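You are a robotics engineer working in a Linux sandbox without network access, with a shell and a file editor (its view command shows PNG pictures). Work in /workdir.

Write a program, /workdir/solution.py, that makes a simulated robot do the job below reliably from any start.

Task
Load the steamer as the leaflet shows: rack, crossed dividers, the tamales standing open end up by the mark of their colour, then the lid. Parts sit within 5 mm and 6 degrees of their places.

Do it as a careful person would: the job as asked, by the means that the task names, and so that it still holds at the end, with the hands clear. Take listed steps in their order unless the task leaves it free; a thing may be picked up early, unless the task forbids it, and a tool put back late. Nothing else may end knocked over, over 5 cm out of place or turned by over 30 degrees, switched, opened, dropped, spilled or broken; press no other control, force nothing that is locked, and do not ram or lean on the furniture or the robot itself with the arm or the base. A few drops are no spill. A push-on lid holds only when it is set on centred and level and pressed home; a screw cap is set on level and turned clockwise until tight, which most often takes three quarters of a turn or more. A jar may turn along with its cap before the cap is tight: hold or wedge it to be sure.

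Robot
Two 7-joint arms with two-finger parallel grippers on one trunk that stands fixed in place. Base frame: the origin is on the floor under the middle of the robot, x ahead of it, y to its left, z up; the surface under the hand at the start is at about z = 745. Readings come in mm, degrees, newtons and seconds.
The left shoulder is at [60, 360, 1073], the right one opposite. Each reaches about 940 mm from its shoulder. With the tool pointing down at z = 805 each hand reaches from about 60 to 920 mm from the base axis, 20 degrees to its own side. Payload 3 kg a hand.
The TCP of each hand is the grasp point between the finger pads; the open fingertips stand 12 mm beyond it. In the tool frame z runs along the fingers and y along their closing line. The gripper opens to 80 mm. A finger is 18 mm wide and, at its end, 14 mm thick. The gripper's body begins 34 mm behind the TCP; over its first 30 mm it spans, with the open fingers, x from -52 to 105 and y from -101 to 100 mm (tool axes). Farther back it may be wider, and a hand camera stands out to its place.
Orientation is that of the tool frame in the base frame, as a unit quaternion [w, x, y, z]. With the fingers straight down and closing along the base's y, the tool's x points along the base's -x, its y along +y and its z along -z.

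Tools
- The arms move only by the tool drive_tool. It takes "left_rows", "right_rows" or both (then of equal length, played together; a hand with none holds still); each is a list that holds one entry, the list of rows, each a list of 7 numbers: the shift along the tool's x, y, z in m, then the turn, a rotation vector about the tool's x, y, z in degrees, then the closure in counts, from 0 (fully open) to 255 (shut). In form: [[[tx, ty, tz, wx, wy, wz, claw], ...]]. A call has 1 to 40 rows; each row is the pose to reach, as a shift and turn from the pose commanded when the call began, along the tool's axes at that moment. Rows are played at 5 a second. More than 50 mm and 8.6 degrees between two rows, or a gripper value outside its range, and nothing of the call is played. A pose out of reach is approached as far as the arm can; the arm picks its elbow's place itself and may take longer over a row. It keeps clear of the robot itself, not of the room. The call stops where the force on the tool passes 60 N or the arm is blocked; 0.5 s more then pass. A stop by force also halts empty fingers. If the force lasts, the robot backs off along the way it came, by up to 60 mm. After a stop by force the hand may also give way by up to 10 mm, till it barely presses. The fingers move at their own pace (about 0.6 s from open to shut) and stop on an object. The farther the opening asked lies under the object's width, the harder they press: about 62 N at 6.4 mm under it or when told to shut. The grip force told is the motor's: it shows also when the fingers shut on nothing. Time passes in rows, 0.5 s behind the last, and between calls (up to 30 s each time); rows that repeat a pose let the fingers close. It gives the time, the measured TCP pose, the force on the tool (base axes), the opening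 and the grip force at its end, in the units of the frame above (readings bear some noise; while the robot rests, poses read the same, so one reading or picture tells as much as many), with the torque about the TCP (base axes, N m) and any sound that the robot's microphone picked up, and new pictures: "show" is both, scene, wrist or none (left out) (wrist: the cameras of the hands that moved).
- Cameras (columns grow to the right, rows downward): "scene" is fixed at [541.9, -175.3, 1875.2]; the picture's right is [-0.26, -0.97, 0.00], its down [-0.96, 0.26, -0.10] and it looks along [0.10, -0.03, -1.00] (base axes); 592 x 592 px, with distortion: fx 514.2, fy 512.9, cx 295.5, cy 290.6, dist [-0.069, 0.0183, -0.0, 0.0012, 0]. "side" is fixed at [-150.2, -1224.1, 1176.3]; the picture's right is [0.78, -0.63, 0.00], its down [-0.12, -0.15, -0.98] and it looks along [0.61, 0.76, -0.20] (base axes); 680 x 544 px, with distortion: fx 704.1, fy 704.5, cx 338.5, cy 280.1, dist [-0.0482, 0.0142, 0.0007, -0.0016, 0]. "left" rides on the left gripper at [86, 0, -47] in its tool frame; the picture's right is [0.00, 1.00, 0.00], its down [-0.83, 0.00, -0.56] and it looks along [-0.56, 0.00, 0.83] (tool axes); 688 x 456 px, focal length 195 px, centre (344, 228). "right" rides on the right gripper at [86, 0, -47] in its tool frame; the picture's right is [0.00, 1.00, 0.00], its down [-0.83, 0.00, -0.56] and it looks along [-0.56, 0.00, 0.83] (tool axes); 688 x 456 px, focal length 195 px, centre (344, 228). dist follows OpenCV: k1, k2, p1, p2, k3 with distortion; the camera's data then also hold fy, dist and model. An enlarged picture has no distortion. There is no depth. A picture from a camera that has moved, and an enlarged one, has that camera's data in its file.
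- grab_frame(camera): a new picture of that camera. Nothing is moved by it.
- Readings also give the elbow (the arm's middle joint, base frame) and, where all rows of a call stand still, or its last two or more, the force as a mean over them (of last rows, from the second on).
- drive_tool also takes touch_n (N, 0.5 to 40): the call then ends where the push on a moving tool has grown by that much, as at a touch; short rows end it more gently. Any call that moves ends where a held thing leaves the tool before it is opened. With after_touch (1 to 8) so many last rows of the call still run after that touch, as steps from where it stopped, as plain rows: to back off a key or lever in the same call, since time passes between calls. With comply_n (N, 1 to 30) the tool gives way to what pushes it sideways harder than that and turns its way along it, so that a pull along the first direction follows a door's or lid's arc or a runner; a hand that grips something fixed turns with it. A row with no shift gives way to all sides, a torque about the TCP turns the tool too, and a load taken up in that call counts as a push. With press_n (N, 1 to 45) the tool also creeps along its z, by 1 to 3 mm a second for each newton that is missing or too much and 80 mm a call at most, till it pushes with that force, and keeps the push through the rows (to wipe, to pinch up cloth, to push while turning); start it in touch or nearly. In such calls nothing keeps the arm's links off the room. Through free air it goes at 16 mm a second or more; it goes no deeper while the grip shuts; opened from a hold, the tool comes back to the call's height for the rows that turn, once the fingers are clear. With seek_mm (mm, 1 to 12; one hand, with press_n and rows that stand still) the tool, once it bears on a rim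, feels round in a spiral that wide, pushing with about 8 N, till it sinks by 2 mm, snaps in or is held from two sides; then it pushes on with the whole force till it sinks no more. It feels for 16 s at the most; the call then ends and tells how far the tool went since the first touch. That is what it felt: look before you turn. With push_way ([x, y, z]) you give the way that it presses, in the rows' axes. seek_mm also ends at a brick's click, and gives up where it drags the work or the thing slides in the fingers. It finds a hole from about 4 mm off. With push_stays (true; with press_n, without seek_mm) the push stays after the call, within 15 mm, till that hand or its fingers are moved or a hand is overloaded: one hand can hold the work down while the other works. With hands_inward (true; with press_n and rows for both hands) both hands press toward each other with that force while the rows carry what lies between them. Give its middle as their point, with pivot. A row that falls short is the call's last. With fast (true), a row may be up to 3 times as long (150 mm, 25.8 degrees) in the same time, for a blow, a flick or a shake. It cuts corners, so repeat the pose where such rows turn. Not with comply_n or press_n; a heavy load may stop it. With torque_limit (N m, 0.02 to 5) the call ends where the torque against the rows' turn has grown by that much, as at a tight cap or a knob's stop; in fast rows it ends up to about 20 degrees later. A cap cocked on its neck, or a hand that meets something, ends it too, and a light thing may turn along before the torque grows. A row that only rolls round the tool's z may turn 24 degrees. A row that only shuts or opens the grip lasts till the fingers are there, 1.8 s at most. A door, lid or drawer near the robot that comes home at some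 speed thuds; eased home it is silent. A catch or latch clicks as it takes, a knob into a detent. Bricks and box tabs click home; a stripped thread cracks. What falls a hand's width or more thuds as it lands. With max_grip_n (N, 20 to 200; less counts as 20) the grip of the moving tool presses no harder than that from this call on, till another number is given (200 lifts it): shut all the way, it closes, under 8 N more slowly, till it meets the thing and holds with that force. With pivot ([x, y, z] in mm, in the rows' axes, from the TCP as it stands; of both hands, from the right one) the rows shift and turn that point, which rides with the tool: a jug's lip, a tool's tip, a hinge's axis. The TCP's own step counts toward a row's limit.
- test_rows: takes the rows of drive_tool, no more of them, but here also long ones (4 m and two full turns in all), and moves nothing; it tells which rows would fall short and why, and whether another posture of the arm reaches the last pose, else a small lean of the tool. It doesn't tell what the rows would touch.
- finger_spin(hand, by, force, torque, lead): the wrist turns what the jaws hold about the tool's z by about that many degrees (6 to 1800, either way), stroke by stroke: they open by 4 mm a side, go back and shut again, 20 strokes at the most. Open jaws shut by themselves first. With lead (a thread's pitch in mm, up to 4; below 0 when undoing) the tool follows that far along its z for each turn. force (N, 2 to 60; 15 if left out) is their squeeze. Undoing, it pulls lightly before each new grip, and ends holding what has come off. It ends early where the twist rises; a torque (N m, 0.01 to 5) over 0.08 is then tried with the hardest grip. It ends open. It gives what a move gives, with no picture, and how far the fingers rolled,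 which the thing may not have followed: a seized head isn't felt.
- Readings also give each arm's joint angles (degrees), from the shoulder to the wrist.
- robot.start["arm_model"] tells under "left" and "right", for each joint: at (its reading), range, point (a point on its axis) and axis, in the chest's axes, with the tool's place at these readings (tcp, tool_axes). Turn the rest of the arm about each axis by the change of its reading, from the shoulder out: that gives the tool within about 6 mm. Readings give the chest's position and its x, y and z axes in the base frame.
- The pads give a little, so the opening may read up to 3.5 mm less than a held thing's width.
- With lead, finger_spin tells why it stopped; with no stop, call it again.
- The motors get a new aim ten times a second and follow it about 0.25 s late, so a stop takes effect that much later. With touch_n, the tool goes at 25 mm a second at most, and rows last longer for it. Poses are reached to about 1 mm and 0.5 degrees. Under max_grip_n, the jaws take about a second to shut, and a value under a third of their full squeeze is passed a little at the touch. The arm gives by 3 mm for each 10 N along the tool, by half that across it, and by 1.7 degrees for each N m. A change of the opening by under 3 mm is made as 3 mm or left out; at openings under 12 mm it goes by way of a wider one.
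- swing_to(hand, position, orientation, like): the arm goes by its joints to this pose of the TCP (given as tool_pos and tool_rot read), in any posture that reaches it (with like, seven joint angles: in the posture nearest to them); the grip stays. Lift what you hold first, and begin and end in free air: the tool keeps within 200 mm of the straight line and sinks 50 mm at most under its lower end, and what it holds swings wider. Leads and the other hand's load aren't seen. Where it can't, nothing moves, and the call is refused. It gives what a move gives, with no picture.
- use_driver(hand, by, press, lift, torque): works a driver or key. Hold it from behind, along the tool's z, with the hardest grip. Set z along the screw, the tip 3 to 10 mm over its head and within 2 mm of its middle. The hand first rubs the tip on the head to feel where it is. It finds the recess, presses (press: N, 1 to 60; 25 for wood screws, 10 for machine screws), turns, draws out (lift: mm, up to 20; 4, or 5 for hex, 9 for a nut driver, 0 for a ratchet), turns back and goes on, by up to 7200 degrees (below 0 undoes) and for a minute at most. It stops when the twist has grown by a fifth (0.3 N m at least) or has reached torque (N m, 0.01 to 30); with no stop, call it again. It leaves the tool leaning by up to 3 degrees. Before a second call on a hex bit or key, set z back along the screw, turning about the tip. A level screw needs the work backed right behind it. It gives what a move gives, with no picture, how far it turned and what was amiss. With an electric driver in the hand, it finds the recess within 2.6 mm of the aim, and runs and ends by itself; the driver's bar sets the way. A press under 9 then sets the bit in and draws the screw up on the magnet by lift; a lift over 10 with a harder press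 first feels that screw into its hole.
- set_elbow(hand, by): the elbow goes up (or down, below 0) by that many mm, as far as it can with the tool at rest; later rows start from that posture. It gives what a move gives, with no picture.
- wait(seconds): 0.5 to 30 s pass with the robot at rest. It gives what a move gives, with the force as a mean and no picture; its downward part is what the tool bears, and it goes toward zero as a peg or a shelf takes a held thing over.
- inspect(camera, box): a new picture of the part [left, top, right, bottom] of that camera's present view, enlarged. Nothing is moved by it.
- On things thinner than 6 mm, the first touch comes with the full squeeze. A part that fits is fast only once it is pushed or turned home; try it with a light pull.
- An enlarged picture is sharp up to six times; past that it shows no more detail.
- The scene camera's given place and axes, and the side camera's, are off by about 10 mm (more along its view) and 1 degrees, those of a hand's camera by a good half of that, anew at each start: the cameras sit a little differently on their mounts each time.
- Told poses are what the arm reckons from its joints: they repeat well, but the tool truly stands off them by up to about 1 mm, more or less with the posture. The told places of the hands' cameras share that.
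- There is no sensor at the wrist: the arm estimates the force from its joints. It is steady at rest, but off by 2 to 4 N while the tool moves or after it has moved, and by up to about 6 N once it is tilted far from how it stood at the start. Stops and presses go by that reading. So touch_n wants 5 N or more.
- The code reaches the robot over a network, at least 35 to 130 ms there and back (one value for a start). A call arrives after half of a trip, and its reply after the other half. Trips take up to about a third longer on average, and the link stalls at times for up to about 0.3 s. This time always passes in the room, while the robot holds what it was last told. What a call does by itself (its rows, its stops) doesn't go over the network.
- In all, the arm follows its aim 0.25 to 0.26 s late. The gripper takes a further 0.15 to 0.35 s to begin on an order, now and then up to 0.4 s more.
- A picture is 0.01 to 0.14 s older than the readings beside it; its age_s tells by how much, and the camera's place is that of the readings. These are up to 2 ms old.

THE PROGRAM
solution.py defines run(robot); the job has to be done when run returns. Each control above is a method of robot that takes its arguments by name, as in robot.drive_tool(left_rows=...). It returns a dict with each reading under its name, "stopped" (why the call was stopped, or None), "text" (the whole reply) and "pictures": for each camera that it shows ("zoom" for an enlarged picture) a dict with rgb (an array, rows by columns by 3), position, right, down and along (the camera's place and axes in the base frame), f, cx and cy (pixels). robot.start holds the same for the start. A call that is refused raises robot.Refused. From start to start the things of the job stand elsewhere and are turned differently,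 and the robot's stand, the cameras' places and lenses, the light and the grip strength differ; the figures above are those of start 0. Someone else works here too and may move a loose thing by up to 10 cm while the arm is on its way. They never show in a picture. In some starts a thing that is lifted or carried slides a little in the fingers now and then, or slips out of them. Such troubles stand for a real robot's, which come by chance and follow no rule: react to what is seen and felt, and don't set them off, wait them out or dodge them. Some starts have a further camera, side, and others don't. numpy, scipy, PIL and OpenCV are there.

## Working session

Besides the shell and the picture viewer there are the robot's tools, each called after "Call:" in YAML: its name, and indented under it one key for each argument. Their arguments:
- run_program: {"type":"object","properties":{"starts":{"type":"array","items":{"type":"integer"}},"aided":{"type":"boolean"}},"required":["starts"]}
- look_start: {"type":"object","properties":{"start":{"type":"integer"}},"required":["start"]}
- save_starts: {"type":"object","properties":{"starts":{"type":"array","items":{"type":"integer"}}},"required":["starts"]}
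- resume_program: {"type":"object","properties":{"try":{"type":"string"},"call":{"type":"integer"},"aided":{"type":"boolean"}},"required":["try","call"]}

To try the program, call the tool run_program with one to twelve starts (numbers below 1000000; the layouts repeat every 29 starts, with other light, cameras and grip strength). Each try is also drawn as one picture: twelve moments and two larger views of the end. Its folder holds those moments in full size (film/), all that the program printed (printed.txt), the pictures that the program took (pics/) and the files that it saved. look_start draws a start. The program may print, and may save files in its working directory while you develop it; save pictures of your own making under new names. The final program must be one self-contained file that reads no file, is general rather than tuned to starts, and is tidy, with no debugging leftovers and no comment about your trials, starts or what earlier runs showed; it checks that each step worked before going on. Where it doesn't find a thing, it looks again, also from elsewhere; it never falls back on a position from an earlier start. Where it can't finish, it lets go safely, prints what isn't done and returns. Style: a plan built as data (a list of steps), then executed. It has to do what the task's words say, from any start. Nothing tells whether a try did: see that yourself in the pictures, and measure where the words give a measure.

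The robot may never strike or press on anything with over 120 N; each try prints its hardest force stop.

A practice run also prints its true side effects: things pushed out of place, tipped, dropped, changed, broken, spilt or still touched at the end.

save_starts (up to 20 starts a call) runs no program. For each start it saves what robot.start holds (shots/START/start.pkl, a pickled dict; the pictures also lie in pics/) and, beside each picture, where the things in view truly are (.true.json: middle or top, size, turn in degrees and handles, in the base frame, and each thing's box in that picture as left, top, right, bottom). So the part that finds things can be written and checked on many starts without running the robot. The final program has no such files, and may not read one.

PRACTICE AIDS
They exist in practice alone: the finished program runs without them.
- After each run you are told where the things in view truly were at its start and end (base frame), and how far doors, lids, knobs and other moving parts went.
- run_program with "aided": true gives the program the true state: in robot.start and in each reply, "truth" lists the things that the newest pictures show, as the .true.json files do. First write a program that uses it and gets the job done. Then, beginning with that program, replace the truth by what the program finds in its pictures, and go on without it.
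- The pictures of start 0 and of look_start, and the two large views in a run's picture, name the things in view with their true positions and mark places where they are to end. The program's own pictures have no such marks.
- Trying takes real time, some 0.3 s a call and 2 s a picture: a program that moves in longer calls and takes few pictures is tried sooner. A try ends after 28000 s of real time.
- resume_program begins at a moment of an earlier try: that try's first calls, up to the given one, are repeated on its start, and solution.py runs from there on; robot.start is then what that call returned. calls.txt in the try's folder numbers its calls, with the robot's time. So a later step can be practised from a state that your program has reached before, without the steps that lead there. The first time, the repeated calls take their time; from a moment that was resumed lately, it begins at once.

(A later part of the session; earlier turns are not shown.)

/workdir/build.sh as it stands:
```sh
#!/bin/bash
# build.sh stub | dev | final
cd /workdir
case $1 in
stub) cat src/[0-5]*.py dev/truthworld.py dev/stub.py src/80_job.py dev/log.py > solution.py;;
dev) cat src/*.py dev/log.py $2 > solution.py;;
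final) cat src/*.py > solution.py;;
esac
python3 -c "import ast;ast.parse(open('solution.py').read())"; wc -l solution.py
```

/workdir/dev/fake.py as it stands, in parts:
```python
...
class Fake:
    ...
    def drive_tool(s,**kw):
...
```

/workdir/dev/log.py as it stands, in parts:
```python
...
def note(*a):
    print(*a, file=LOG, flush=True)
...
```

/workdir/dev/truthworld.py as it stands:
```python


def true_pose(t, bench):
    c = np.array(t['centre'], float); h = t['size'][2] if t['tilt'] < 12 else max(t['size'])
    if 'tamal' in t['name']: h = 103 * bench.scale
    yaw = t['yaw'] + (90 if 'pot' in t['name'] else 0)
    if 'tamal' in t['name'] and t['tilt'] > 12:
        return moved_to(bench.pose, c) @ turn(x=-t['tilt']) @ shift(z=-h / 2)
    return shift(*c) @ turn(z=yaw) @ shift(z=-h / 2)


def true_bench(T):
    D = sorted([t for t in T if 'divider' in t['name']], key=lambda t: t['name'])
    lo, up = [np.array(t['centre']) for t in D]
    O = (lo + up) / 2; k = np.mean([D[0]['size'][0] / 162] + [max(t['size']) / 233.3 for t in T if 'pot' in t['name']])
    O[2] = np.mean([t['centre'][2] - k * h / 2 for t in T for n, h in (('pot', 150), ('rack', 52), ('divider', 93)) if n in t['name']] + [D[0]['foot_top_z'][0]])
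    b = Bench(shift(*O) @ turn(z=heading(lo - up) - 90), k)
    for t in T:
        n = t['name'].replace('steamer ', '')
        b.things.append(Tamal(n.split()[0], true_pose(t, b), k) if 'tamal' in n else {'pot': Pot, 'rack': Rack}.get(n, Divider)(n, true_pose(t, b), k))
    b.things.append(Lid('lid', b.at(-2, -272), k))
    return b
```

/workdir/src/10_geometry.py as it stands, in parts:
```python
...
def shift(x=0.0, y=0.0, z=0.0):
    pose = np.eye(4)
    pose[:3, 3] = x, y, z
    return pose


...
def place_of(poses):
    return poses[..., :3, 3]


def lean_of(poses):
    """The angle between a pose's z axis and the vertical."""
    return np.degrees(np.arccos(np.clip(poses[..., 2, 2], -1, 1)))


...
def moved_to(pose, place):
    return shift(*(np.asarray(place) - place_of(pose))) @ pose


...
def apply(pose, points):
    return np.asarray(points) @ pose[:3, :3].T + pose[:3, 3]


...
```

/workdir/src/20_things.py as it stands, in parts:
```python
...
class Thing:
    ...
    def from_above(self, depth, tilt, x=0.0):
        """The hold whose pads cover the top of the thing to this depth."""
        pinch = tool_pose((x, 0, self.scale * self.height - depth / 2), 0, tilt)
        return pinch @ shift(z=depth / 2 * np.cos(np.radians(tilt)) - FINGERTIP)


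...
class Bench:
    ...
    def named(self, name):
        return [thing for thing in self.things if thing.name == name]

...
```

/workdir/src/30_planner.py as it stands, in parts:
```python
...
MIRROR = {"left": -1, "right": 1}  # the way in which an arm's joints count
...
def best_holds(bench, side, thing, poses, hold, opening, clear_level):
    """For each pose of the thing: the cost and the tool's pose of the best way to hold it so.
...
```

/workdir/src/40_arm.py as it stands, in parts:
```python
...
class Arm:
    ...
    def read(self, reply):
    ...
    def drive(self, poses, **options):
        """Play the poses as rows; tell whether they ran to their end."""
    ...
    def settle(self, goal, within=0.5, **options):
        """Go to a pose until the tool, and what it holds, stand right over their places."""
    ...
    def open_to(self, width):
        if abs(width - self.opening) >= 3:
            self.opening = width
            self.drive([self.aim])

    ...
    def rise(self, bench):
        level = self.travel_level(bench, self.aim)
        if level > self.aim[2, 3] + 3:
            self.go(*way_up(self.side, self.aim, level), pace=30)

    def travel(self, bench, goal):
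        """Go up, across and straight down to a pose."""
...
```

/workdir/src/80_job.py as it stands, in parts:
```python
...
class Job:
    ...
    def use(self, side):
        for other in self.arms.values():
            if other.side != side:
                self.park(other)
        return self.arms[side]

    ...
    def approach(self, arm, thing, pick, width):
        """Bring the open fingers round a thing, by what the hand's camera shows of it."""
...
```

Call:
run_program:
  starts: [3,61,90,36,43]
  aided: true

```text
start 3: the program ran to its end; ended at 663 s after 526 calls; force stops 0; side effects: ts tamal green1 broken; ts tamal pink0 broken; ts tamal yellow1 broken; picture: runs/021_start3/film.png
truly, at the start (base frame, mm): steamer pot middle [720.0, -81.0, 840.0], turned -94.0 degrees; steamer rack middle [826.0, 174.0, 790.0], turned -91.0 degrees; lower divider middle [819.0, 48.0, 811.0], turned -1.0 degrees; upper divider middle [815.0, -225.0, 811.0], turned -1.0 degrees; green tamal middle [612.0, -408.0, 816.0], turned -91.0 degrees; green tamal middle [614.0, -270.0, 816.0], turned -91.0 degrees; green tamal middle [688.0, 163.0, 816.0], turned -91.0 degrees; red tamal middle [681.0, -340.0, 816.0], turned -91.0 degrees; red tamal middle [687.0, 94.0, 816.0], turned -91.0 degrees; red tamal middle [622.0, 233.0, 816.0], turned -91.0 degrees; pink tamal middle [682.0, -271.0, 816.0], turned -91.0 degrees; pink tamal middle [724.0, 310.0, 806.0], turned 142.0 degrees; pink tamal middle [621.0, 164.0, 816.0], turned -91.0 degrees; yellow tamal middle [706.0, -441.0, 816.0], turned -84.0 degrees; yellow tamal middle [613.0, -339.0, 816.0], turned -91.0 degrees; yellow tamal middle [620.0, 95.0, 816.0], turned -91.0 degrees
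truly, at the end (base frame, mm): steamer pot middle [720.0, -81.0, 840.0], turned -94.0 degrees; steamer rack middle [826.0, 174.0, 790.0], turned -91.0 degrees; lower divider middle [819.0, 46.0, 811.0], turned -1.0 degrees; upper divider middle [815.0, -226.0, 811.0], turned -1.0 degrees; green tamal middle [613.0, -407.0, 816.0], turned -90.0 degrees; green tamal middle [616.0, -268.0, 816.0], turned -92.0 degrees; green tamal middle [688.0, 163.0, 816.0], turned -91.0 degrees; red tamal middle [679.0, -340.0, 816.0], turned -92.0 degrees; red tamal middle [687.0, 94.0, 816.0], turned -91.0 degrees; red tamal middle [622.0, 233.0, 816.0], turned -91.0 degrees; pink tamal middle [681.0, -271.0, 816.0], turned -92.0 degrees; pink tamal middle [724.0, 310.0, 806.0], turned 142.0 degrees; pink tamal middle [621.0, 164.0, 816.0], turned -91.0 degrees; yellow tamal middle [719.0, -434.0, 816.0], turned -94.0 degrees; yellow tamal middle [613.0, -339.0, 816.0], turned -90.0 degrees; yellow tamal middle [620.0, 95.0, 816.0], turned -91.0 degrees
k 1.025 full (0.0, 46.4)
1 12 B g 2.1 off 0.9 38 True [(21.4, 39.4), (25.0, 0.3)]
3 5 A g 2.1 off -0.2 38 False [(25.0, 17.6), (24.4, 0.2)]
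5 8 B g 2.1 off 0.7 34 True [(24.3, 0.0), (24.4, 0.2)]
163

start 61: the program ran to its end; ended at 133 s after 98 calls; force stops 0; side effects: ts tamal green0 broken; ts tamal green1 broken; ts tamal red0 broken; ts tamal pink0 broken; ts tamal yellow0 broken; ts tamal yellow1 broken; picture: runs/021_start61/film.png
truly, at the start (base frame, mm): steamer pot middle [720.0, -81.0, 840.0], turned -94.0 degrees; steamer rack middle [826.0, 174.0, 790.0], turned -91.0 degrees; lower divider middle [819.0, 48.0, 811.0], turned -1.0 degrees; upper divider middle [815.0, -225.0, 811.0], turned -1.0 degrees; green tamal middle [612.0, -408.0, 816.0], turned -91.0 degrees; green tamal middle [614.0, -270.0, 816.0], turned -91.0 degrees; green tamal middle [688.0, 163.0, 816.0], turned -91.0 degrees; red tamal middle [681.0, -340.0, 816.0], turned -91.0 degrees; red tamal middle [687.0, 94.0, 816.0], turned -91.0 degrees; red tamal middle [622.0, 233.0, 816.0], turned -91.0 degrees; pink tamal middle [682.0, -271.0, 816.0], turned -91.0 degrees; pink tamal middle [724.0, 310.0, 806.0], turned 142.0 degrees; pink tamal middle [621.0, 164.0, 816.0], turned -91.0 degrees; yellow tamal middle [706.0, -441.0, 816.0], turned -84.0 degrees; yellow tamal middle [613.0, -339.0, 816.0], turned -91.0 degrees; yellow tamal middle [620.0, 95.0, 816.0], turned -91.0 degrees
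truly, at the end (base frame, mm): steamer pot middle [720.0, -81.0, 840.0], turned -94.0 degrees; steamer rack middle [826.0, 174.0, 790.0], turned -91.0 degrees; lower divider middle [819.0, 48.0, 811.0], turned -1.0 degrees; upper divider middle [815.0, -225.0, 811.0], turned -1.0 degrees; green tamal middle [614.0, -407.0, 816.0], turned -90.0 degrees; green tamal middle [613.0, -270.0, 816.0], turned -92.0 degrees; green tamal middle [688.0, 163.0, 816.0], turned -91.0 degrees; red tamal middle [680.0, -339.0, 816.0], turned -90.0 degrees; red tamal middle [687.0, 94.0, 816.0], turned -91.0 degrees; red tamal middle [622.0, 233.0, 816.0], turned -91.0 degrees; pink tamal middle [682.0, -271.0, 816.0], turned -92.0 degrees; pink tamal middle [724.0, 310.0, 806.0], turned 142.0 degrees; pink tamal middle [621.0, 164.0, 816.0], turned -91.0 degrees; yellow tamal middle [707.0, -441.0, 816.0], turned -84.0 degrees; yellow tamal middle [613.0, -338.0, 816.0], turned -90.0 degrees; yellow tamal middle [620.0, 95.0, 816.0], turned -91.0 degrees
k 1.025 full (0.0, 35.2)
0 1 B g 3.8 off 0.8 34 True [(17.7, 21.4), (23.5, 0.1)]
1 2 A g 3.7 off -0.4 34 True [(19.7, 29.6), (22.8, 0.1)]
2 7 A g 3.2 off -1.0 38 True [(18.4, 20.1), (23.8, 0.1)]
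3 2 A g 3.5 off -0.9 34 True [(20.1, 29.7), (22.8, 0.0)]
4 0 A g 3.7 off 0.1 34 True [(17.7, 21.0), (23.1, 0.1)]
5 0 B g 3.7 off 0.1 34 True [(22.4, 41.5), (22.8, 0.1)]
18

start 90: the program ran to its end; ended at 109 s after 79 calls; force stops 0; side effects: ts tamal green0 broken; ts tamal green1 broken; ts tamal red0 broken; ts tamal pink0 broken; ts tamal yellow0 broken; ts tamal yellow1 broken; picture: runs/021_start90/film.png
truly, at the start (base frame, mm): steamer pot middle [720.0, -81.0, 840.0], turned -94.0 degrees; steamer rack middle [826.0, 174.0, 790.0], turned -91.0 degrees; lower divider middle [819.0, 48.0, 811.0], turned -1.0 degrees; upper divider middle [815.0, -225.0, 811.0], turned -1.0 degrees; green tamal middle [612.0, -408.0, 816.0], turned -91.0 degrees; green tamal middle [614.0, -270.0, 816.0], turned -91.0 degrees; green tamal middle [688.0, 163.0, 816.0], turned -91.0 degrees; red tamal middle [681.0, -340.0, 816.0], turned -91.0 degrees; red tamal middle [687.0, 94.0, 816.0], turned -91.0 degrees; red tamal middle [622.0, 233.0, 816.0], turned -91.0 degrees; pink tamal middle [682.0, -271.0, 816.0], turned -91.0 degrees; pink tamal middle [724.0, 310.0, 806.0], turned 142.0 degrees; pink tamal middle [621.0, 164.0, 816.0], turned -91.0 degrees; yellow tamal middle [706.0, -441.0, 816.0], turned -84.0 degrees; yellow tamal middle [613.0, -339.0, 816.0], turned -91.0 degrees; yellow tamal middle [620.0, 95.0, 816.0], turned -91.0 degrees
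truly, at the end (base frame, mm): steamer pot middle [720.0, -81.0, 840.0], turned -94.0 degrees; steamer rack middle [826.0, 174.0, 790.0], turned -91.0 degrees; lower divider middle [819.0, 48.0, 811.0], turned -1.0 degrees; upper divider middle [815.0, -225.0, 811.0], turned -1.0 degrees; green tamal middle [613.0, -407.0, 816.0], turned -90.0 degrees; green tamal middle [614.0, -269.0, 816.0], turned -92.0 degrees; green tamal middle [688.0, 163.0, 816.0], turned -91.0 degrees; red tamal middle [680.0, -340.0, 816.0], turned -90.0 degrees; red tamal middle [687.0, 94.0, 816.0], turned -91.0 degrees; red tamal middle [622.0, 233.0, 816.0], turned -91.0 degrees; pink tamal middle [682.0, -271.0, 816.0], turned -92.0 degrees; pink tamal middle [724.0, 310.0, 806.0], turned 142.0 degrees; pink tamal middle [621.0, 164.0, 816.0], turned -91.0 degrees; yellow tamal middle [706.0, -441.0, 816.0], turned -85.0 degrees; yellow tamal middle [615.0, -338.0, 816.0], turned -90.0 degrees; yellow tamal middle [620.0, 95.0, 816.0], turned -91.0 degrees
k 1.025 full (0.0, 48.4)
0 1 B g 3.0 off -0.9 34 True [(18.1, 25.0), (23.1, 0.1)]
1 2 B g 2.3 off 1.3 38 True [(18.3, 24.2), (24.8, 0.0)]
2 3 A g 3.9 off 1.2 34 True [(17.4, 27.3), (22.8, 0.5)]
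3 0 B g 3.1 off 0.2 34 True [(21.0, 43.8), (23.1, 0.0)]
4 1 A g 2.2 off 0.6 42 True [(19.0, 25.8), (24.4, 0.0)]
5 1 B g 3.0 off 0.3 42 True [(17.6, 24.4), (23.9, 0.2)]
14

start 36: the program ran to its end; ended at 250 s after 69 calls; force stops 0; side effects: ts tamal green0 broken; ts tamal green1 broken; ts tamal pink0 broken; ts tamal yellow0 broken; ts tamal yellow1 broken; picture: runs/021_start36/film.png
truly, at the start (base frame, mm): steamer pot middle [773.0, -39.0, 828.0], turned -90.0 degrees; steamer rack middle [852.0, 235.0, 776.0], turned -90.0 degrees; lower divider middle [847.0, 104.0, 798.0], turned 0.0 degrees; upper divider middle [849.0, -182.0, 798.0], turned 0.0 degrees; green tamal middle [672.0, -401.0, 803.0], turned 136.0 degrees; green tamal middle [642.0, -229.0, 803.0], turned -90.0 degrees; green tamal middle [709.0, 222.0, 803.0], turned -90.0 degrees; red tamal middle [712.0, -301.0, 803.0], turned -90.0 degrees; red tamal middle [710.0, 150.0, 803.0], turned -90.0 degrees; red tamal middle [639.0, 293.0, 803.0], turned -90.0 degrees; pink tamal middle [712.0, -229.0, 803.0], turned -90.0 degrees; pink tamal middle [707.0, 334.0, 803.0], turned -178.0 degrees; pink tamal middle [639.0, 221.0, 803.0], turned -90.0 degrees; yellow tamal middle [766.0, -425.0, 803.0], turned -106.0 degrees; yellow tamal middle [642.0, -301.0, 803.0], turned -90.0 degrees; yellow tamal middle [640.0, 150.0, 803.0], turned -90.0 degrees
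truly, at the end (base frame, mm): steamer pot middle [773.0, -39.0, 828.0], turned -90.0 degrees; steamer rack middle [852.0, 235.0, 776.0], turned -90.0 degrees; lower divider middle [847.0, 104.0, 798.0], turned 0.0 degrees; upper divider middle [849.0, -182.0, 798.0], turned 0.0 degrees; green tamal middle [672.0, -399.0, 803.0], turned 136.0 degrees; green tamal middle [641.0, -229.0, 803.0], turned -91.0 degrees; green tamal middle [709.0, 222.0, 803.0], turned -90.0 degrees; red tamal middle [712.0, -301.0, 803.0], turned -90.0 degrees; red tamal middle [710.0, 150.0, 803.0], turned -90.0 degrees; red tamal middle [639.0, 293.0, 803.0], turned -90.0 degrees; pink tamal middle [712.0, -229.0, 803.0], turned -91.0 degrees; pink tamal middle [707.0, 334.0, 803.0], turned -178.0 degrees; pink tamal middle [639.0, 221.0, 803.0], turned -90.0 degrees; yellow tamal middle [767.0, -424.0, 803.0], turned -104.0 degrees; yellow tamal middle [641.0, -301.0, 803.0], turned -91.0 degrees; yellow tamal middle [640.0, 150.0, 803.0], turned -90.0 degrees
k 1.062 full (0.0, 41.4)
g 23.6 23.3/42 23.3/0 23.3/0 23.3/0
g 23.0 17.4/22 22.9/0 22.9/0 22.9/0
r 22.4 23.7/10 23.7/10 23.7/10 23.7/10
p 21.8 22.9/15 17.0/27 22.2/0 22.2/0
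y 21.2 16.3/24 21.5/0 21.5/0 21.5/0
y 20.4 21.1/20 18.9/6 20.7/0 20.7/0
0

start 43: the program ran to its end; ended at 238 s after 63 calls; force stops 0; side effects: ts tamal yellow0 broken; ts tamal yellow1 broken; picture: runs/021_start43/film.png
truly, at the start (base frame, mm): steamer pot middle [809.0, -189.0, 843.0], turned -92.0 degrees; steamer rack middle [888.0, 64.0, 791.0], turned -94.0 degrees; lower divider middle [874.0, -65.0, 813.0], turned -4.0 degrees; upper divider middle [853.0, -343.0, 813.0], turned -4.0 degrees; green tamal middle [657.0, -598.0, 808.0], turned 61.0 degrees; green tamal middle [645.0, -377.0, 818.0], turned -94.0 degrees; green tamal middle [747.0, 62.0, 818.0], turned -94.0 degrees; red tamal middle [709.0, -453.0, 818.0], turned -94.0 degrees; red tamal middle [742.0, -9.0, 818.0], turned -94.0 degrees; red tamal middle [683.0, 137.0, 818.0], turned -94.0 degrees; pink tamal middle [714.0, -382.0, 818.0], turned -94.0 degrees; pink tamal middle [752.0, 132.0, 818.0], turned -94.0 degrees; pink tamal middle [678.0, 67.0, 818.0], turned -94.0 degrees; yellow tamal middle [704.0, -523.0, 818.0], turned -94.0 degrees; yellow tamal middle [640.0, -448.0, 818.0], turned -94.0 degrees; yellow tamal middle [673.0, -4.0, 818.0], turned -94.0 degrees
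truly, at the end (base frame, mm): steamer pot middle [810.0, -189.0, 843.0], turned -92.0 degrees; steamer rack middle [888.0, 64.0, 791.0], turned -94.0 degrees; lower divider middle [874.0, -65.0, 813.0], turned -4.0 degrees; upper divider middle [853.0, -343.0, 813.0], turned -4.0 degrees; green tamal middle [657.0, -598.0, 808.0], turned 61.0 degrees; green tamal middle [645.0, -377.0, 818.0], turned -94.0 degrees; green tamal middle [747.0, 61.0, 818.0], turned -94.0 degrees; red tamal middle [709.0, -453.0, 818.0], turned -94.0 degrees; red tamal middle [742.0, -9.0, 818.0], turned -94.0 degrees; red tamal middle [683.0, 137.0, 818.0], turned -94.0 degrees; pink tamal middle [714.0, -382.0, 818.0], turned -94.0 degrees; pink tamal middle [752.0, 132.0, 818.0], turned -94.0 degrees; pink tamal middle [678.0, 67.0, 818.0], turned -94.0 degrees; yellow tamal middle [703.0, -523.0, 818.0], turned -94.0 degrees; yellow tamal middle [640.0, -448.0, 818.0], turned -94.0 degrees; yellow tamal middle [673.0, -4.0, 818.0], turned -94.0 degrees
k 1.050 full (0.0, 31.5)
g 23.3 24.8/9 24.4/9 24.8/9 24.8/9
g 22.7 24.4/11 24.0/10 24.0/10 24.0/10
r 22.1 24.0/12 24.0/12 24.0/11 24.0/12
p 21.5 23.6/12 23.6/11 23.6/11 23.6/11
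y 20.9 22.8/10 22.8/11 22.8/11 22.8/10
y 20.1 22.4/13 22.4/12 22.4/12 22.4/12
0
```

```bash
cd /workdir && cat > solution.py <<'EOF'
import numpy as np
def run(R):
    sg = [1]
    def row(ws, move=True):
        sg[0] *= -1
        rows = [[[move * sg[0] * 0.0012 * (i + 1), 0, 0, 0, 0, 0, 255 * (1 - w / 80)] for i, w in enumerate(ws)]]
        r = R.drive_tool(right_rows=rows); return r
    for name, start, pre in (('step', 42, []), ('ramp', 42, [39, 36, 33, 30, 27]), ('flick', 36, [42])):
        out = []
        for n in range(1, 7):
            o = []
            for rep in range(8):
                row([start] * 5, False)
                o.append(round(row(pre + [24] * n)['right_gripper_width'] - 24))
            out.append(' '.join(map(str, sorted(o))))
        print(name, ' | '.join(out))
    o = []
    for rep in range(16):
        t = row([42] * 5, False)['time_s']; o.append(round(row([24], False)['time_s'] - t, 1))
    print(sorted(o))
EOF
```

```text
(no output)
```

Call:
run_program:
  starts: [3,90,36]
  aided: true

```text
start 3: the program ran to its end; ended at 582 s after 320 calls; force stops 0; side effects: none; picture: runs/022_start3/film.png
truly, at the start (base frame, mm): steamer pot middle [720.0, -81.0, 840.0], turned -94.0 degrees; steamer rack middle [826.0, 174.0, 790.0], turned -91.0 degrees; lower divider middle [819.0, 48.0, 811.0], turned -1.0 degrees; upper divider middle [815.0, -225.0, 811.0], turned -1.0 degrees; green tamal middle [612.0, -408.0, 816.0], turned -91.0 degrees; green tamal middle [614.0, -270.0, 816.0], turned -91.0 degrees; green tamal middle [688.0, 163.0, 816.0], turned -91.0 degrees; red tamal middle [681.0, -340.0, 816.0], turned -91.0 degrees; red tamal middle [687.0, 94.0, 816.0], turned -91.0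 degrees; red tamal middle [622.0, 233.0, 816.0], turned -91.0 degrees; pink tamal middle [682.0, -271.0, 816.0], turned -91.0 degrees; pink tamal middle [724.0, 310.0, 806.0], turned 142.0 degrees; pink tamal middle [621.0, 164.0, 816.0], turned -91.0 degrees; yellow tamal middle [706.0, -441.0, 816.0], turned -84.0 degrees; yellow tamal middle [613.0, -339.0, 816.0], turned -91.0 degrees; yellow tamal middle [620.0, 95.0, 816.0], turned -91.0 degrees
truly, at the end (base frame, mm): steamer pot middle [720.0, -81.0, 840.0], turned -94.0 degrees; steamer rack middle [826.0, 174.0, 790.0], turned -91.0 degrees; lower divider middle [819.0, 48.0, 811.0], turned -1.0 degrees; upper divider middle [815.0, -225.0, 811.0], turned -1.0 degrees; green tamal middle [612.0, -408.0, 816.0], turned -91.0 degrees; green tamal middle [614.0, -270.0, 816.0], turned -91.0 degrees; green tamal middle [688.0, 163.0, 816.0], turned -91.0 degrees; red tamal middle [681.0, -340.0, 816.0], turned -91.0 degrees; red tamal middle [687.0, 94.0, 816.0], turned -91.0 degrees; red tamal middle [622.0, 233.0, 816.0], turned -91.0 degrees; pink tamal middle [682.0, -271.0, 816.0], turned -91.0 degrees; pink tamal middle [724.0, 310.0, 806.0], turned 142.0 degrees; pink tamal middle [621.0, 164.0, 816.0], turned -91.0 degrees; yellow tamal middle [706.0, -441.0, 816.0], turned -84.0 degrees; yellow tamal middle [613.0, -339.0, 816.0], turned -91.0 degrees; yellow tamal middle [620.0, 95.0, 816.0], turned -91.0 degrees
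step 0 0 0 0 0 0 0 0 | 0 0 0 0 0 0 0 0 | 0 0 0 0 0 0 0 0 | 0 0 0 0 0 0 0 0 | 0 0 0 0 0 0 0 0 | 0 0 0 0 0 0 0 0
ramp 0 0 0 0 0 0 0 0 | 0 0 0 0 0 0 0 0 | 0 0 0 0 0 0 0 0 | 0 0 0 0 0 0 0 0 | 0 0 0 0 0 0 0 0 | 0 0 0 0 0 0 0 0
flick 0 0 0 0 0 0 0 0 | 0 0 0 0 0 0 0 0 | 0 0 0 0 0 0 0 0 | 0 0 0 0 0 0 0 0 | 0 0 0 0 0 0 0 0 | 0 0 0 0 0 0 0 0
[1.0, 1.0, 1.1, 1.1, 1.1, 1.1, 1.1, 1.1, 1.1, 1.2, 1.2, 1.2, 1.2, 1.2, 1.2, 1.2]

start 90: the program ran to its end; ended at 589 s after 320 calls; force stops 0; side effects: none; picture: runs/022_start90/film.png
truly, at the start (base frame, mm): steamer pot middle [720.0, -81.0, 840.0], turned -94.0 degrees; steamer rack middle [826.0, 174.0, 790.0], turned -91.0 degrees; lower divider middle [819.0, 48.0, 811.0], turned -1.0 degrees; upper divider middle [815.0, -225.0, 811.0], turned -1.0 degrees; green tamal middle [612.0, -408.0, 816.0], turned -91.0 degrees; green tamal middle [614.0, -270.0, 816.0], turned -91.0 degrees; green tamal middle [688.0, 163.0, 816.0], turned -91.0 degrees; red tamal middle [681.0, -340.0, 816.0], turned -91.0 degrees; red tamal middle [687.0, 94.0, 816.0], turned -91.0 degrees; red tamal middle [622.0, 233.0, 816.0], turned -91.0 degrees; pink tamal middle [682.0, -271.0, 816.0], turned -91.0 degrees; pink tamal middle [724.0, 310.0, 806.0], turned 142.0 degrees; pink tamal middle [621.0, 164.0, 816.0], turned -91.0 degrees; yellow tamal middle [706.0, -441.0, 816.0], turned -84.0 degrees; yellow tamal middle [613.0, -339.0, 816.0], turned -91.0 degrees; yellow tamal middle [620.0, 95.0, 816.0], turned -91.0 degrees
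truly, at the end (base frame, mm): steamer pot middle [720.0, -81.0, 840.0], turned -94.0 degrees; steamer rack middle [826.0, 174.0, 790.0], turned -91.0 degrees; lower divider middle [819.0, 48.0, 811.0], turned -1.0 degrees; upper divider middle [815.0, -225.0, 811.0], turned -1.0 degrees; green tamal middle [612.0, -408.0, 816.0], turned -91.0 degrees; green tamal middle [614.0, -270.0, 816.0], turned -91.0 degrees; green tamal middle [688.0, 163.0, 816.0], turned -91.0 degrees; red tamal middle [681.0, -340.0, 816.0], turned -91.0 degrees; red tamal middle [687.0, 94.0, 816.0], turned -91.0 degrees; red tamal middle [622.0, 233.0, 816.0], turned -91.0 degrees; pink tamal middle [682.0, -271.0, 816.0], turned -91.0 degrees; pink tamal middle [724.0, 310.0, 806.0], turned 142.0 degrees; pink tamal middle [621.0, 164.0, 816.0], turned -91.0 degrees; yellow tamal middle [706.0, -441.0, 816.0], turned -84.0 degrees; yellow tamal middle [613.0, -339.0, 816.0], turned -91.0 degrees; yellow tamal middle [620.0, 95.0, 816.0], turned -91.0 degrees
step 0 0 0 0 0 0 0 0 | 0 0 0 0 0 0 0 0 | 0 0 0 0 0 0 0 0 | 0 0 0 0 0 0 0 0 | 0 0 0 0 0 0 0 0 | 0 0 0 0 0 0 0 0
ramp 0 0 0 0 0 0 0 0 | 0 0 0 0 0 0 0 0 | 0 0 0 0 0 0 0 0 | 0 0 0 0 0 0 0 0 | 0 0 0 0 0 0 0 0 | 0 0 0 0 0 0 0 0
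flick 0 0 0 0 0 0 0 0 | 0 0 0 0 0 0 0 0 | 0 0 0 0 0 0 0 0 | 0 0 0 0 0 0 0 0 | 0 0 0 0 0 0 0 0 | 0 0 0 0 0 0 0 0
[1.0, 1.0, 1.0, 1.1, 1.1, 1.2, 1.2, 1.2, 1.2, 1.2, 1.2, 1.2, 1.2, 1.2, 1.2, 1.2]

start 36: the program ran to its end; ended at 603 s after 320 calls; force stops 0; side effects: none; picture: runs/022_start36/film.png
truly, at the start (base frame, mm): steamer pot middle [773.0, -39.0, 828.0], turned -90.0 degrees; steamer rack middle [852.0, 235.0, 776.0], turned -90.0 degrees; lower divider middle [847.0, 104.0, 798.0], turned 0.0 degrees; upper divider middle [849.0, -182.0, 798.0], turned 0.0 degrees; green tamal middle [672.0, -401.0, 803.0], turned 136.0 degrees; green tamal middle [642.0, -229.0, 803.0], turned -90.0 degrees; green tamal middle [709.0, 222.0, 803.0], turned -90.0 degrees; red tamal middle [712.0, -301.0, 803.0], turned -90.0 degrees; red tamal middle [710.0, 150.0, 803.0], turned -90.0 degrees; red tamal middle [639.0, 293.0, 803.0], turned -90.0 degrees; pink tamal middle [712.0, -229.0, 803.0], turned -90.0 degrees; pink tamal middle [707.0, 334.0, 803.0], turned -178.0 degrees; pink tamal middle [639.0, 221.0, 803.0], turned -90.0 degrees; yellow tamal middle [766.0, -425.0, 803.0], turned -106.0 degrees; yellow tamal middle [642.0, -301.0, 803.0], turned -90.0 degrees; yellow tamal middle [640.0, 150.0, 803.0], turned -90.0 degrees
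truly, at the end (base frame, mm): steamer pot middle [773.0, -39.0, 828.0], turned -90.0 degrees; steamer rack middle [852.0, 235.0, 776.0], turned -90.0 degrees; lower divider middle [847.0, 104.0, 798.0], turned 0.0 degrees; upper divider middle [849.0, -182.0, 798.0], turned 0.0 degrees; green tamal middle [672.0, -401.0, 803.0], turned 136.0 degrees; green tamal middle [642.0, -229.0, 803.0], turned -90.0 degrees; green tamal middle [709.0, 222.0, 803.0], turned -90.0 degrees; red tamal middle [712.0, -301.0, 803.0], turned -90.0 degrees; red tamal middle [710.0, 150.0, 803.0], turned -90.0 degrees; red tamal middle [639.0, 293.0, 803.0], turned -90.0 degrees; pink tamal middle [712.0, -229.0, 803.0], turned -90.0 degrees; pink tamal middle [707.0, 334.0, 803.0], turned -178.0 degrees; pink tamal middle [639.0, 221.0, 803.0], turned -90.0 degrees; yellow tamal middle [766.0, -425.0, 803.0], turned -106.0 degrees; yellow tamal middle [642.0, -301.0, 803.0], turned -90.0 degrees; yellow tamal middle [640.0, 150.0, 803.0], turned -90.0 degrees
step 0 0 0 0 0 0 0 0 | 0 0 0 0 0 0 0 0 | 0 0 0 0 0 0 0 0 | 0 0 0 0 0 0 0 0 | 0 0 0 0 0 0 0 0 | 0 0 0 0 0 0 0 0
ramp 0 0 0 0 0 0 0 0 | 0 0 0 0 0 0 0 0 | 0 0 0 0 0 0 0 0 | 0 0 0 0 0 0 0 0 | 0 0 0 0 0 0 0 0 | 0 0 0 0 0 0 0 0
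flick 0 0 0 0 0 0 0 0 | 0 0 0 0 0 0 0 0 | 0 0 0 0 0 0 0 0 | 0 0 0 0 0 0 0 0 | 0 0 0 0 0 0 0 0 | 0 0 0 0 0 0 0 0
[1.0, 1.0, 1.0, 1.1, 1.1, 1.1, 1.1, 1.2, 1.2, 1.2, 1.2, 1.2, 1.2, 1.3, 1.3, 1.4]
```

```bash
cd /workdir && ./build.sh stub && cat >> solution.py <<'EOF'
def _run(robot):
    job = Job(robot); R = robot.robot
    seen = {(t['name'], tuple(t['centre'])): t for t in robot.start['truth']}
    job.bench = job.eyes.bench = b = true_bench(list(seen.values()))
    arm = job.use('right')
    def row(ws): return R.drive_tool(right_rows=[[[0,0,0,0,0,0,255*(1-w/80)] for w in ws]])
    def rd(r): return '%.1f/%.0f' % (r['right_gripper_width'], r['right_finger_force']) + ('S' if r['stopped'] else '')
    t = b.named('lid')[0]
    c, p = best_holds(b, 'right', t, t.pose[None], t.from_above(10,0), 46, 0)
    job.approach(arm, t, p[0], 31)
    r = row([0]*3); W = r['right_gripper_width']; print('shut', rd(r))
    for g in np.r_[np.arange(-1.6, 1.3, .2), 1.5, 2, 2, 2, 3, 3, 3, 4, 5]:
        t0 = row([42]*2)['time_s']; r = row([W - g]); print('%.1f' % (W - g), '%.1fs' % (r['time_s'] - t0), rd(r), rd(R.wait(seconds=.5)), rd(R.wait(seconds=1)), end=' | ')
    row([47]*2)
    T = [t for t in b.things if 'tamal' in t.name and apply(inv(b.pose), place_of(t.pose))[1] < 0 and lean_of(t.pose) < 5][:6]
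    for n, t in enumerate(T[:3]):
        c, p = best_holds(b, 'right', t, t.pose[None], t.from_above(10,0), 44, 0)
        arm.open_to(42); arm.travel(b, p[0]); arm.settle(p[0])
        try:
            r = R.finger_spin(hand='right', by=(-6, -60, 6)[n], force=4, **([dict(lead=-4)]*2 + [{}])[n])
            print('\n', t.name, rd(r), [l for l in r['text'].split('\n') if l.strip() and not l.startswith(('left_', 'right_', 'chest', 'truth'))], rd(R.wait(seconds=1))); arm.read(r); arm.aim = arm.pose
        except R.Refused as e: print(e)
        row([42]*2)
    arm.rise(b)
EOF
```

```text
992 solution.py
```

Call:
run_program:
  starts: [90,36]
  aided: true

```text
start 90: the program ran to its end; ended at 197 s after 135 calls; force stops 0; side effects: ts tamal green1 broken; picture: runs/023_start90/film.png
truly, at the start (base frame, mm): steamer pot middle [720.0, -81.0, 840.0], turned -94.0 degrees; steamer rack middle [826.0, 174.0, 790.0], turned -91.0 degrees; lower divider middle [819.0, 48.0, 811.0], turned -1.0 degrees; upper divider middle [815.0, -225.0, 811.0], turned -1.0 degrees; green tamal middle [612.0, -408.0, 816.0], turned -91.0 degrees; green tamal middle [614.0, -270.0, 816.0], turned -91.0 degrees; green tamal middle [688.0, 163.0, 816.0], turned -91.0 degrees; red tamal middle [681.0, -340.0, 816.0], turned -91.0 degrees; red tamal middle [687.0, 94.0, 816.0], turned -91.0 degrees; red tamal middle [622.0, 233.0, 816.0], turned -91.0 degrees; pink tamal middle [682.0, -271.0, 816.0], turned -91.0 degrees; pink tamal middle [724.0, 310.0, 806.0], turned 142.0 degrees; pink tamal middle [621.0, 164.0, 816.0], turned -91.0 degrees; yellow tamal middle [706.0, -441.0, 816.0], turned -84.0 degrees; yellow tamal middle [613.0, -339.0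, 816.0], turned -91.0 degrees; yellow tamal middle [620.0, 95.0, 816.0], turned -91.0 degrees
truly, at the end (base frame, mm): steamer pot middle [720.0, -81.0, 840.0], turned -94.0 degrees; steamer rack middle [826.0, 174.0, 790.0], turned -91.0 degrees; lower divider middle [819.0, 48.0, 811.0], turned -1.0 degrees; upper divider middle [815.0, -225.0, 811.0], turned -1.0 degrees; green tamal middle [612.0, -408.0, 816.0], turned -85.0 degrees; green tamal middle [613.0, -269.0, 816.0], turned -31.0 degrees; green tamal middle [688.0, 163.0, 816.0], turned -91.0 degrees; red tamal middle [680.0, -340.0, 816.0], turned -96.0 degrees; red tamal middle [687.0, 94.0, 816.0], turned -91.0 degrees; red tamal middle [622.0, 233.0, 816.0], turned -91.0 degrees; pink tamal middle [682.0, -271.0, 816.0], turned -91.0 degrees; pink tamal middle [724.0, 310.0, 806.0], turned 142.0 degrees; pink tamal middle [621.0, 164.0, 816.0], turned -91.0 degrees; yellow tamal middle [706.0, -441.0, 816.0], turned -84.0 degrees; yellow tamal middle [613.0, -339.0, 816.0], turned -91.0 degrees; yellow tamal middle [620.0, 95.0, 816.0], turned -91.0 degrees
shut 31.2/63
32.8 1.0s 33.2/0 33.2/0 33.2/0 | 32.6 1.0s 32.3/0 32.3/0 32.3/0 | 32.4 1.2s 32.3/0 32.3/0 32.3/0 | 32.2 1.2s 32.3/0 32.3/0 32.3/0 | 32.0 1.2s 32.3/0 32.3/0 32.3/0 | 31.8 1.2s 32.1/5 32.1/5 32.1/4 | 31.6 1.0s 32.1/6 32.1/6 32.1/6 | 31.4 1.0s 31.8/39 31.2/59 31.2/60 | 31.2 1.6s 31.8/17 31.8/18 31.8/16 | 31.0 1.1s 31.8/18 31.8/18 31.8/18 | 30.8 1.3s 31.8/18 31.8/18 31.8/18 | 30.6 1.2s 31.8/18 31.8/18 31.8/18 | 30.4 1.4s 31.8/18 31.8/18 31.8/18 | 30.2 1.2s 31.8/18 31.8/18 31.8/18 | 30.0 1.0s 31.8/19 31.8/18 31.8/18 | 29.7 1.0s 31.6/25 31.6/24 31.6/25 | 29.2 1.4s 31.6/30 31.6/30 31.6/30 | 29.2 1.0s 31.6/30 31.6/30 31.6/30 | 29.2 1.0s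 31.6/25 31.6/25 31.6/24 | 28.2 1.8s 31.5/36 31.5/36 31.5/37 | 28.2 1.0s 31.5/36 31.5/37 31.5/37 | 28.2 1.2s 31.5/37 31.5/36 31.5/37 | 27.2 1.2s 31.4/49 31.4/48 31.4/48 | 26.2 1.8s 31.2/61 31.2/62 31.2/61 | 
 green tamal 35.8/0 ['time_s: 158.8', 'fingers rolled: -6.0', 'strokes: 1'] 35.8/0

 green tamal 35.4/0 ['time_s: 175.6', 'fingers rolled: -60.0', 'strokes: 1'] 35.4/0

 red tamal 35.6/0 ['time_s: 191.9', 'fingers rolled: 6.0', 'strokes: 1'] 35.6/0

start 36: the program crashed; ended at 9 s after 8 calls; force stops 0; side effects: none; picture: runs/023_start36/film.png
truly, at the start (base frame, mm): steamer pot middle [773.0, -39.0, 828.0], turned -90.0 degrees; steamer rack middle [852.0, 235.0, 776.0], turned -90.0 degrees; lower divider middle [847.0, 104.0, 798.0], turned 0.0 degrees; upper divider middle [849.0, -182.0, 798.0], turned 0.0 degrees; green tamal middle [672.0, -401.0, 803.0], turned 136.0 degrees; green tamal middle [642.0, -229.0, 803.0], turned -90.0 degrees; green tamal middle [709.0, 222.0, 803.0], turned -90.0 degrees; red tamal middle [712.0, -301.0, 803.0], turned -90.0 degrees; red tamal middle [710.0, 150.0, 803.0], turned -90.0 degrees; red tamal middle [639.0, 293.0, 803.0], turned -90.0 degrees; pink tamal middle [712.0, -229.0, 803.0], turned -90.0 degrees; pink tamal middle [707.0, 334.0, 803.0], turned -178.0 degrees; pink tamal middle [639.0, 221.0, 803.0], turned -90.0 degrees; yellow tamal middle [766.0, -425.0, 803.0], turned -106.0 degrees; yellow tamal middle [642.0, -301.0, 803.0], turned -90.0 degrees; yellow tamal middle [640.0, 150.0, 803.0], turned -90.0 degrees
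truly, at the end (base frame, mm): steamer pot middle [773.0, -39.0, 828.0], turned -90.0 degrees; steamer rack middle [852.0, 235.0, 776.0], turned -90.0 degrees; lower divider middle [847.0, 104.0, 798.0], turned 0.0 degrees; upper divider middle [849.0, -182.0, 798.0], turned 0.0 degrees; green tamal middle [672.0, -401.0, 803.0], turned 136.0 degrees; green tamal middle [642.0, -229.0, 803.0], turned -90.0 degrees; green tamal middle [709.0, 222.0, 803.0], turned -90.0 degrees; red tamal middle [712.0, -301.0, 803.0], turned -90.0 degrees; red tamal middle [710.0, 150.0, 803.0], turned -90.0 degrees; red tamal middle [639.0, 293.0, 803.0], turned -90.0 degrees; pink tamal middle [712.0, -229.0, 803.0], turned -90.0 degrees; pink tamal middle [707.0, 334.0, 803.0], turned -178.0 degrees; pink tamal middle [639.0, 221.0, 803.0], turned -90.0 degrees; yellow tamal middle [766.0, -425.0, 803.0], turned -106.0 degrees; yellow tamal middle [642.0, -301.0, 803.0], turned -90.0 degrees; yellow tamal middle [640.0, 150.0, 803.0], turned -90.0 degrees
Traceback (most recent call last):
  File "solution.py", line 992, in run
    _run(SPY)
    ~~~~^^^^^
  File "solution.py", line 1002, in _run
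    job.approach(arm, t, p[0], 31)
    ~~~~~~~~~~~~^^^^^^^^^^^^^^^^^^
  File "solution.py", line 986, in _app
    return _approach(self, arm, thing, *a)
  File "solution.py", line 824, in approach
    raise Setback("the %s is not where it was" % thing.name)
<run_path>.Setback: the lid is not where it was
```

```bash
cd /workdir && ./build.sh stub && cat >> solution.py <<'EOF'
def _run(robot):
    job = Job(robot); R = robot.robot
    seen = {(t['name'], tuple(t['centre'])): t for t in robot.start['truth']}
    job.bench = job.eyes.bench = b = true_bench(list(seen.values()))
    rng = np.random.default_rng(int(robot.start['pictures']['left']['rgb'].sum()))
    def row(ws, dx=0, **kw):
        r = R.drive_tool(**{side + '_rows': [[[dx/1000*((i+1) % 2),0,0,0,0,0,255*(1-w/80)] for i, w in enumerate(ws)]]}, **kw); o.append(rd(r)); arm.read(r)
        if r['stopped']: arm.aim = moved_to(arm.aim, place_of(arm.pose))
    def rd(r): return r[side + '_gripper_width'], r[side + '_finger_force'], 'S' if r['stopped'] else ''
    c = 26 * b.scale
    P = dict(near=lambda: (row([c + 1.8]), row([c - 4])),
             marg=lambda: (row([c + 0.3]), row([c - 4])),
             m20=lambda: row([c - 4], max_grip_n=20),
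             m100=lambda: row([c - 4], max_grip_n=100),
             off=lambda: row([c - 4]),
             over=lambda: row([c - 6, c - 2.9], dx=1.2),
             dith=lambda: row([c - 4 + .3 * (i % 2) for i in range(10)], dx=.01),
             ramp=lambda: row(np.linspace(42, c - 4, 30)))
    stat = {k: [0, 0] for k in P}
    for side in ('right', 'left'):
      arm = job.use(side); arm.robot = R
      for t in [t for t in b.things if 'tamal' in t.name and apply(inv(b.pose), place_of(t.pose))[1] * MIRROR[side] < 0 and lean_of(t.pose) < 5]:
        cc, p = best_holds(b, side, t, t.pose[None], t.from_above(10,0), 44, 0)
        live = [k for k in P if stat[k][1] < 2]
        if cc[0] == np.inf or not live: continue
        arm.open_to(42); arm.travel(b, p[0]); arm.settle(p[0])
        for i in range(16):
            k = min(live, key=lambda k: stat[k][0] + rng.random()); off = 3 if k == 'off' else rng.normal(0, .4); o = []
            arm.opening = rng.uniform(38, 42); arm.drive([arm.aim, arm.aim, p[0] @ shift(y=off)], max_grip_n=200)
            P[k](); o += [rd(R.wait(seconds=s)) for s in (.5, 1)]
            jump = o[-1][1] < 1.5; stat[k][0] += 1; stat[k][1] += jump; s = k + ' ' + ' '.join('%.1f/%.0f%s' % x for x in o); note(s)
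            if jump: print(s); break
        arm.opening = 42; row([42] * 3, max_grip_n=200)
      arm.rise(b)
    print(stat)
EOF
```

```text
992 solution.py
```

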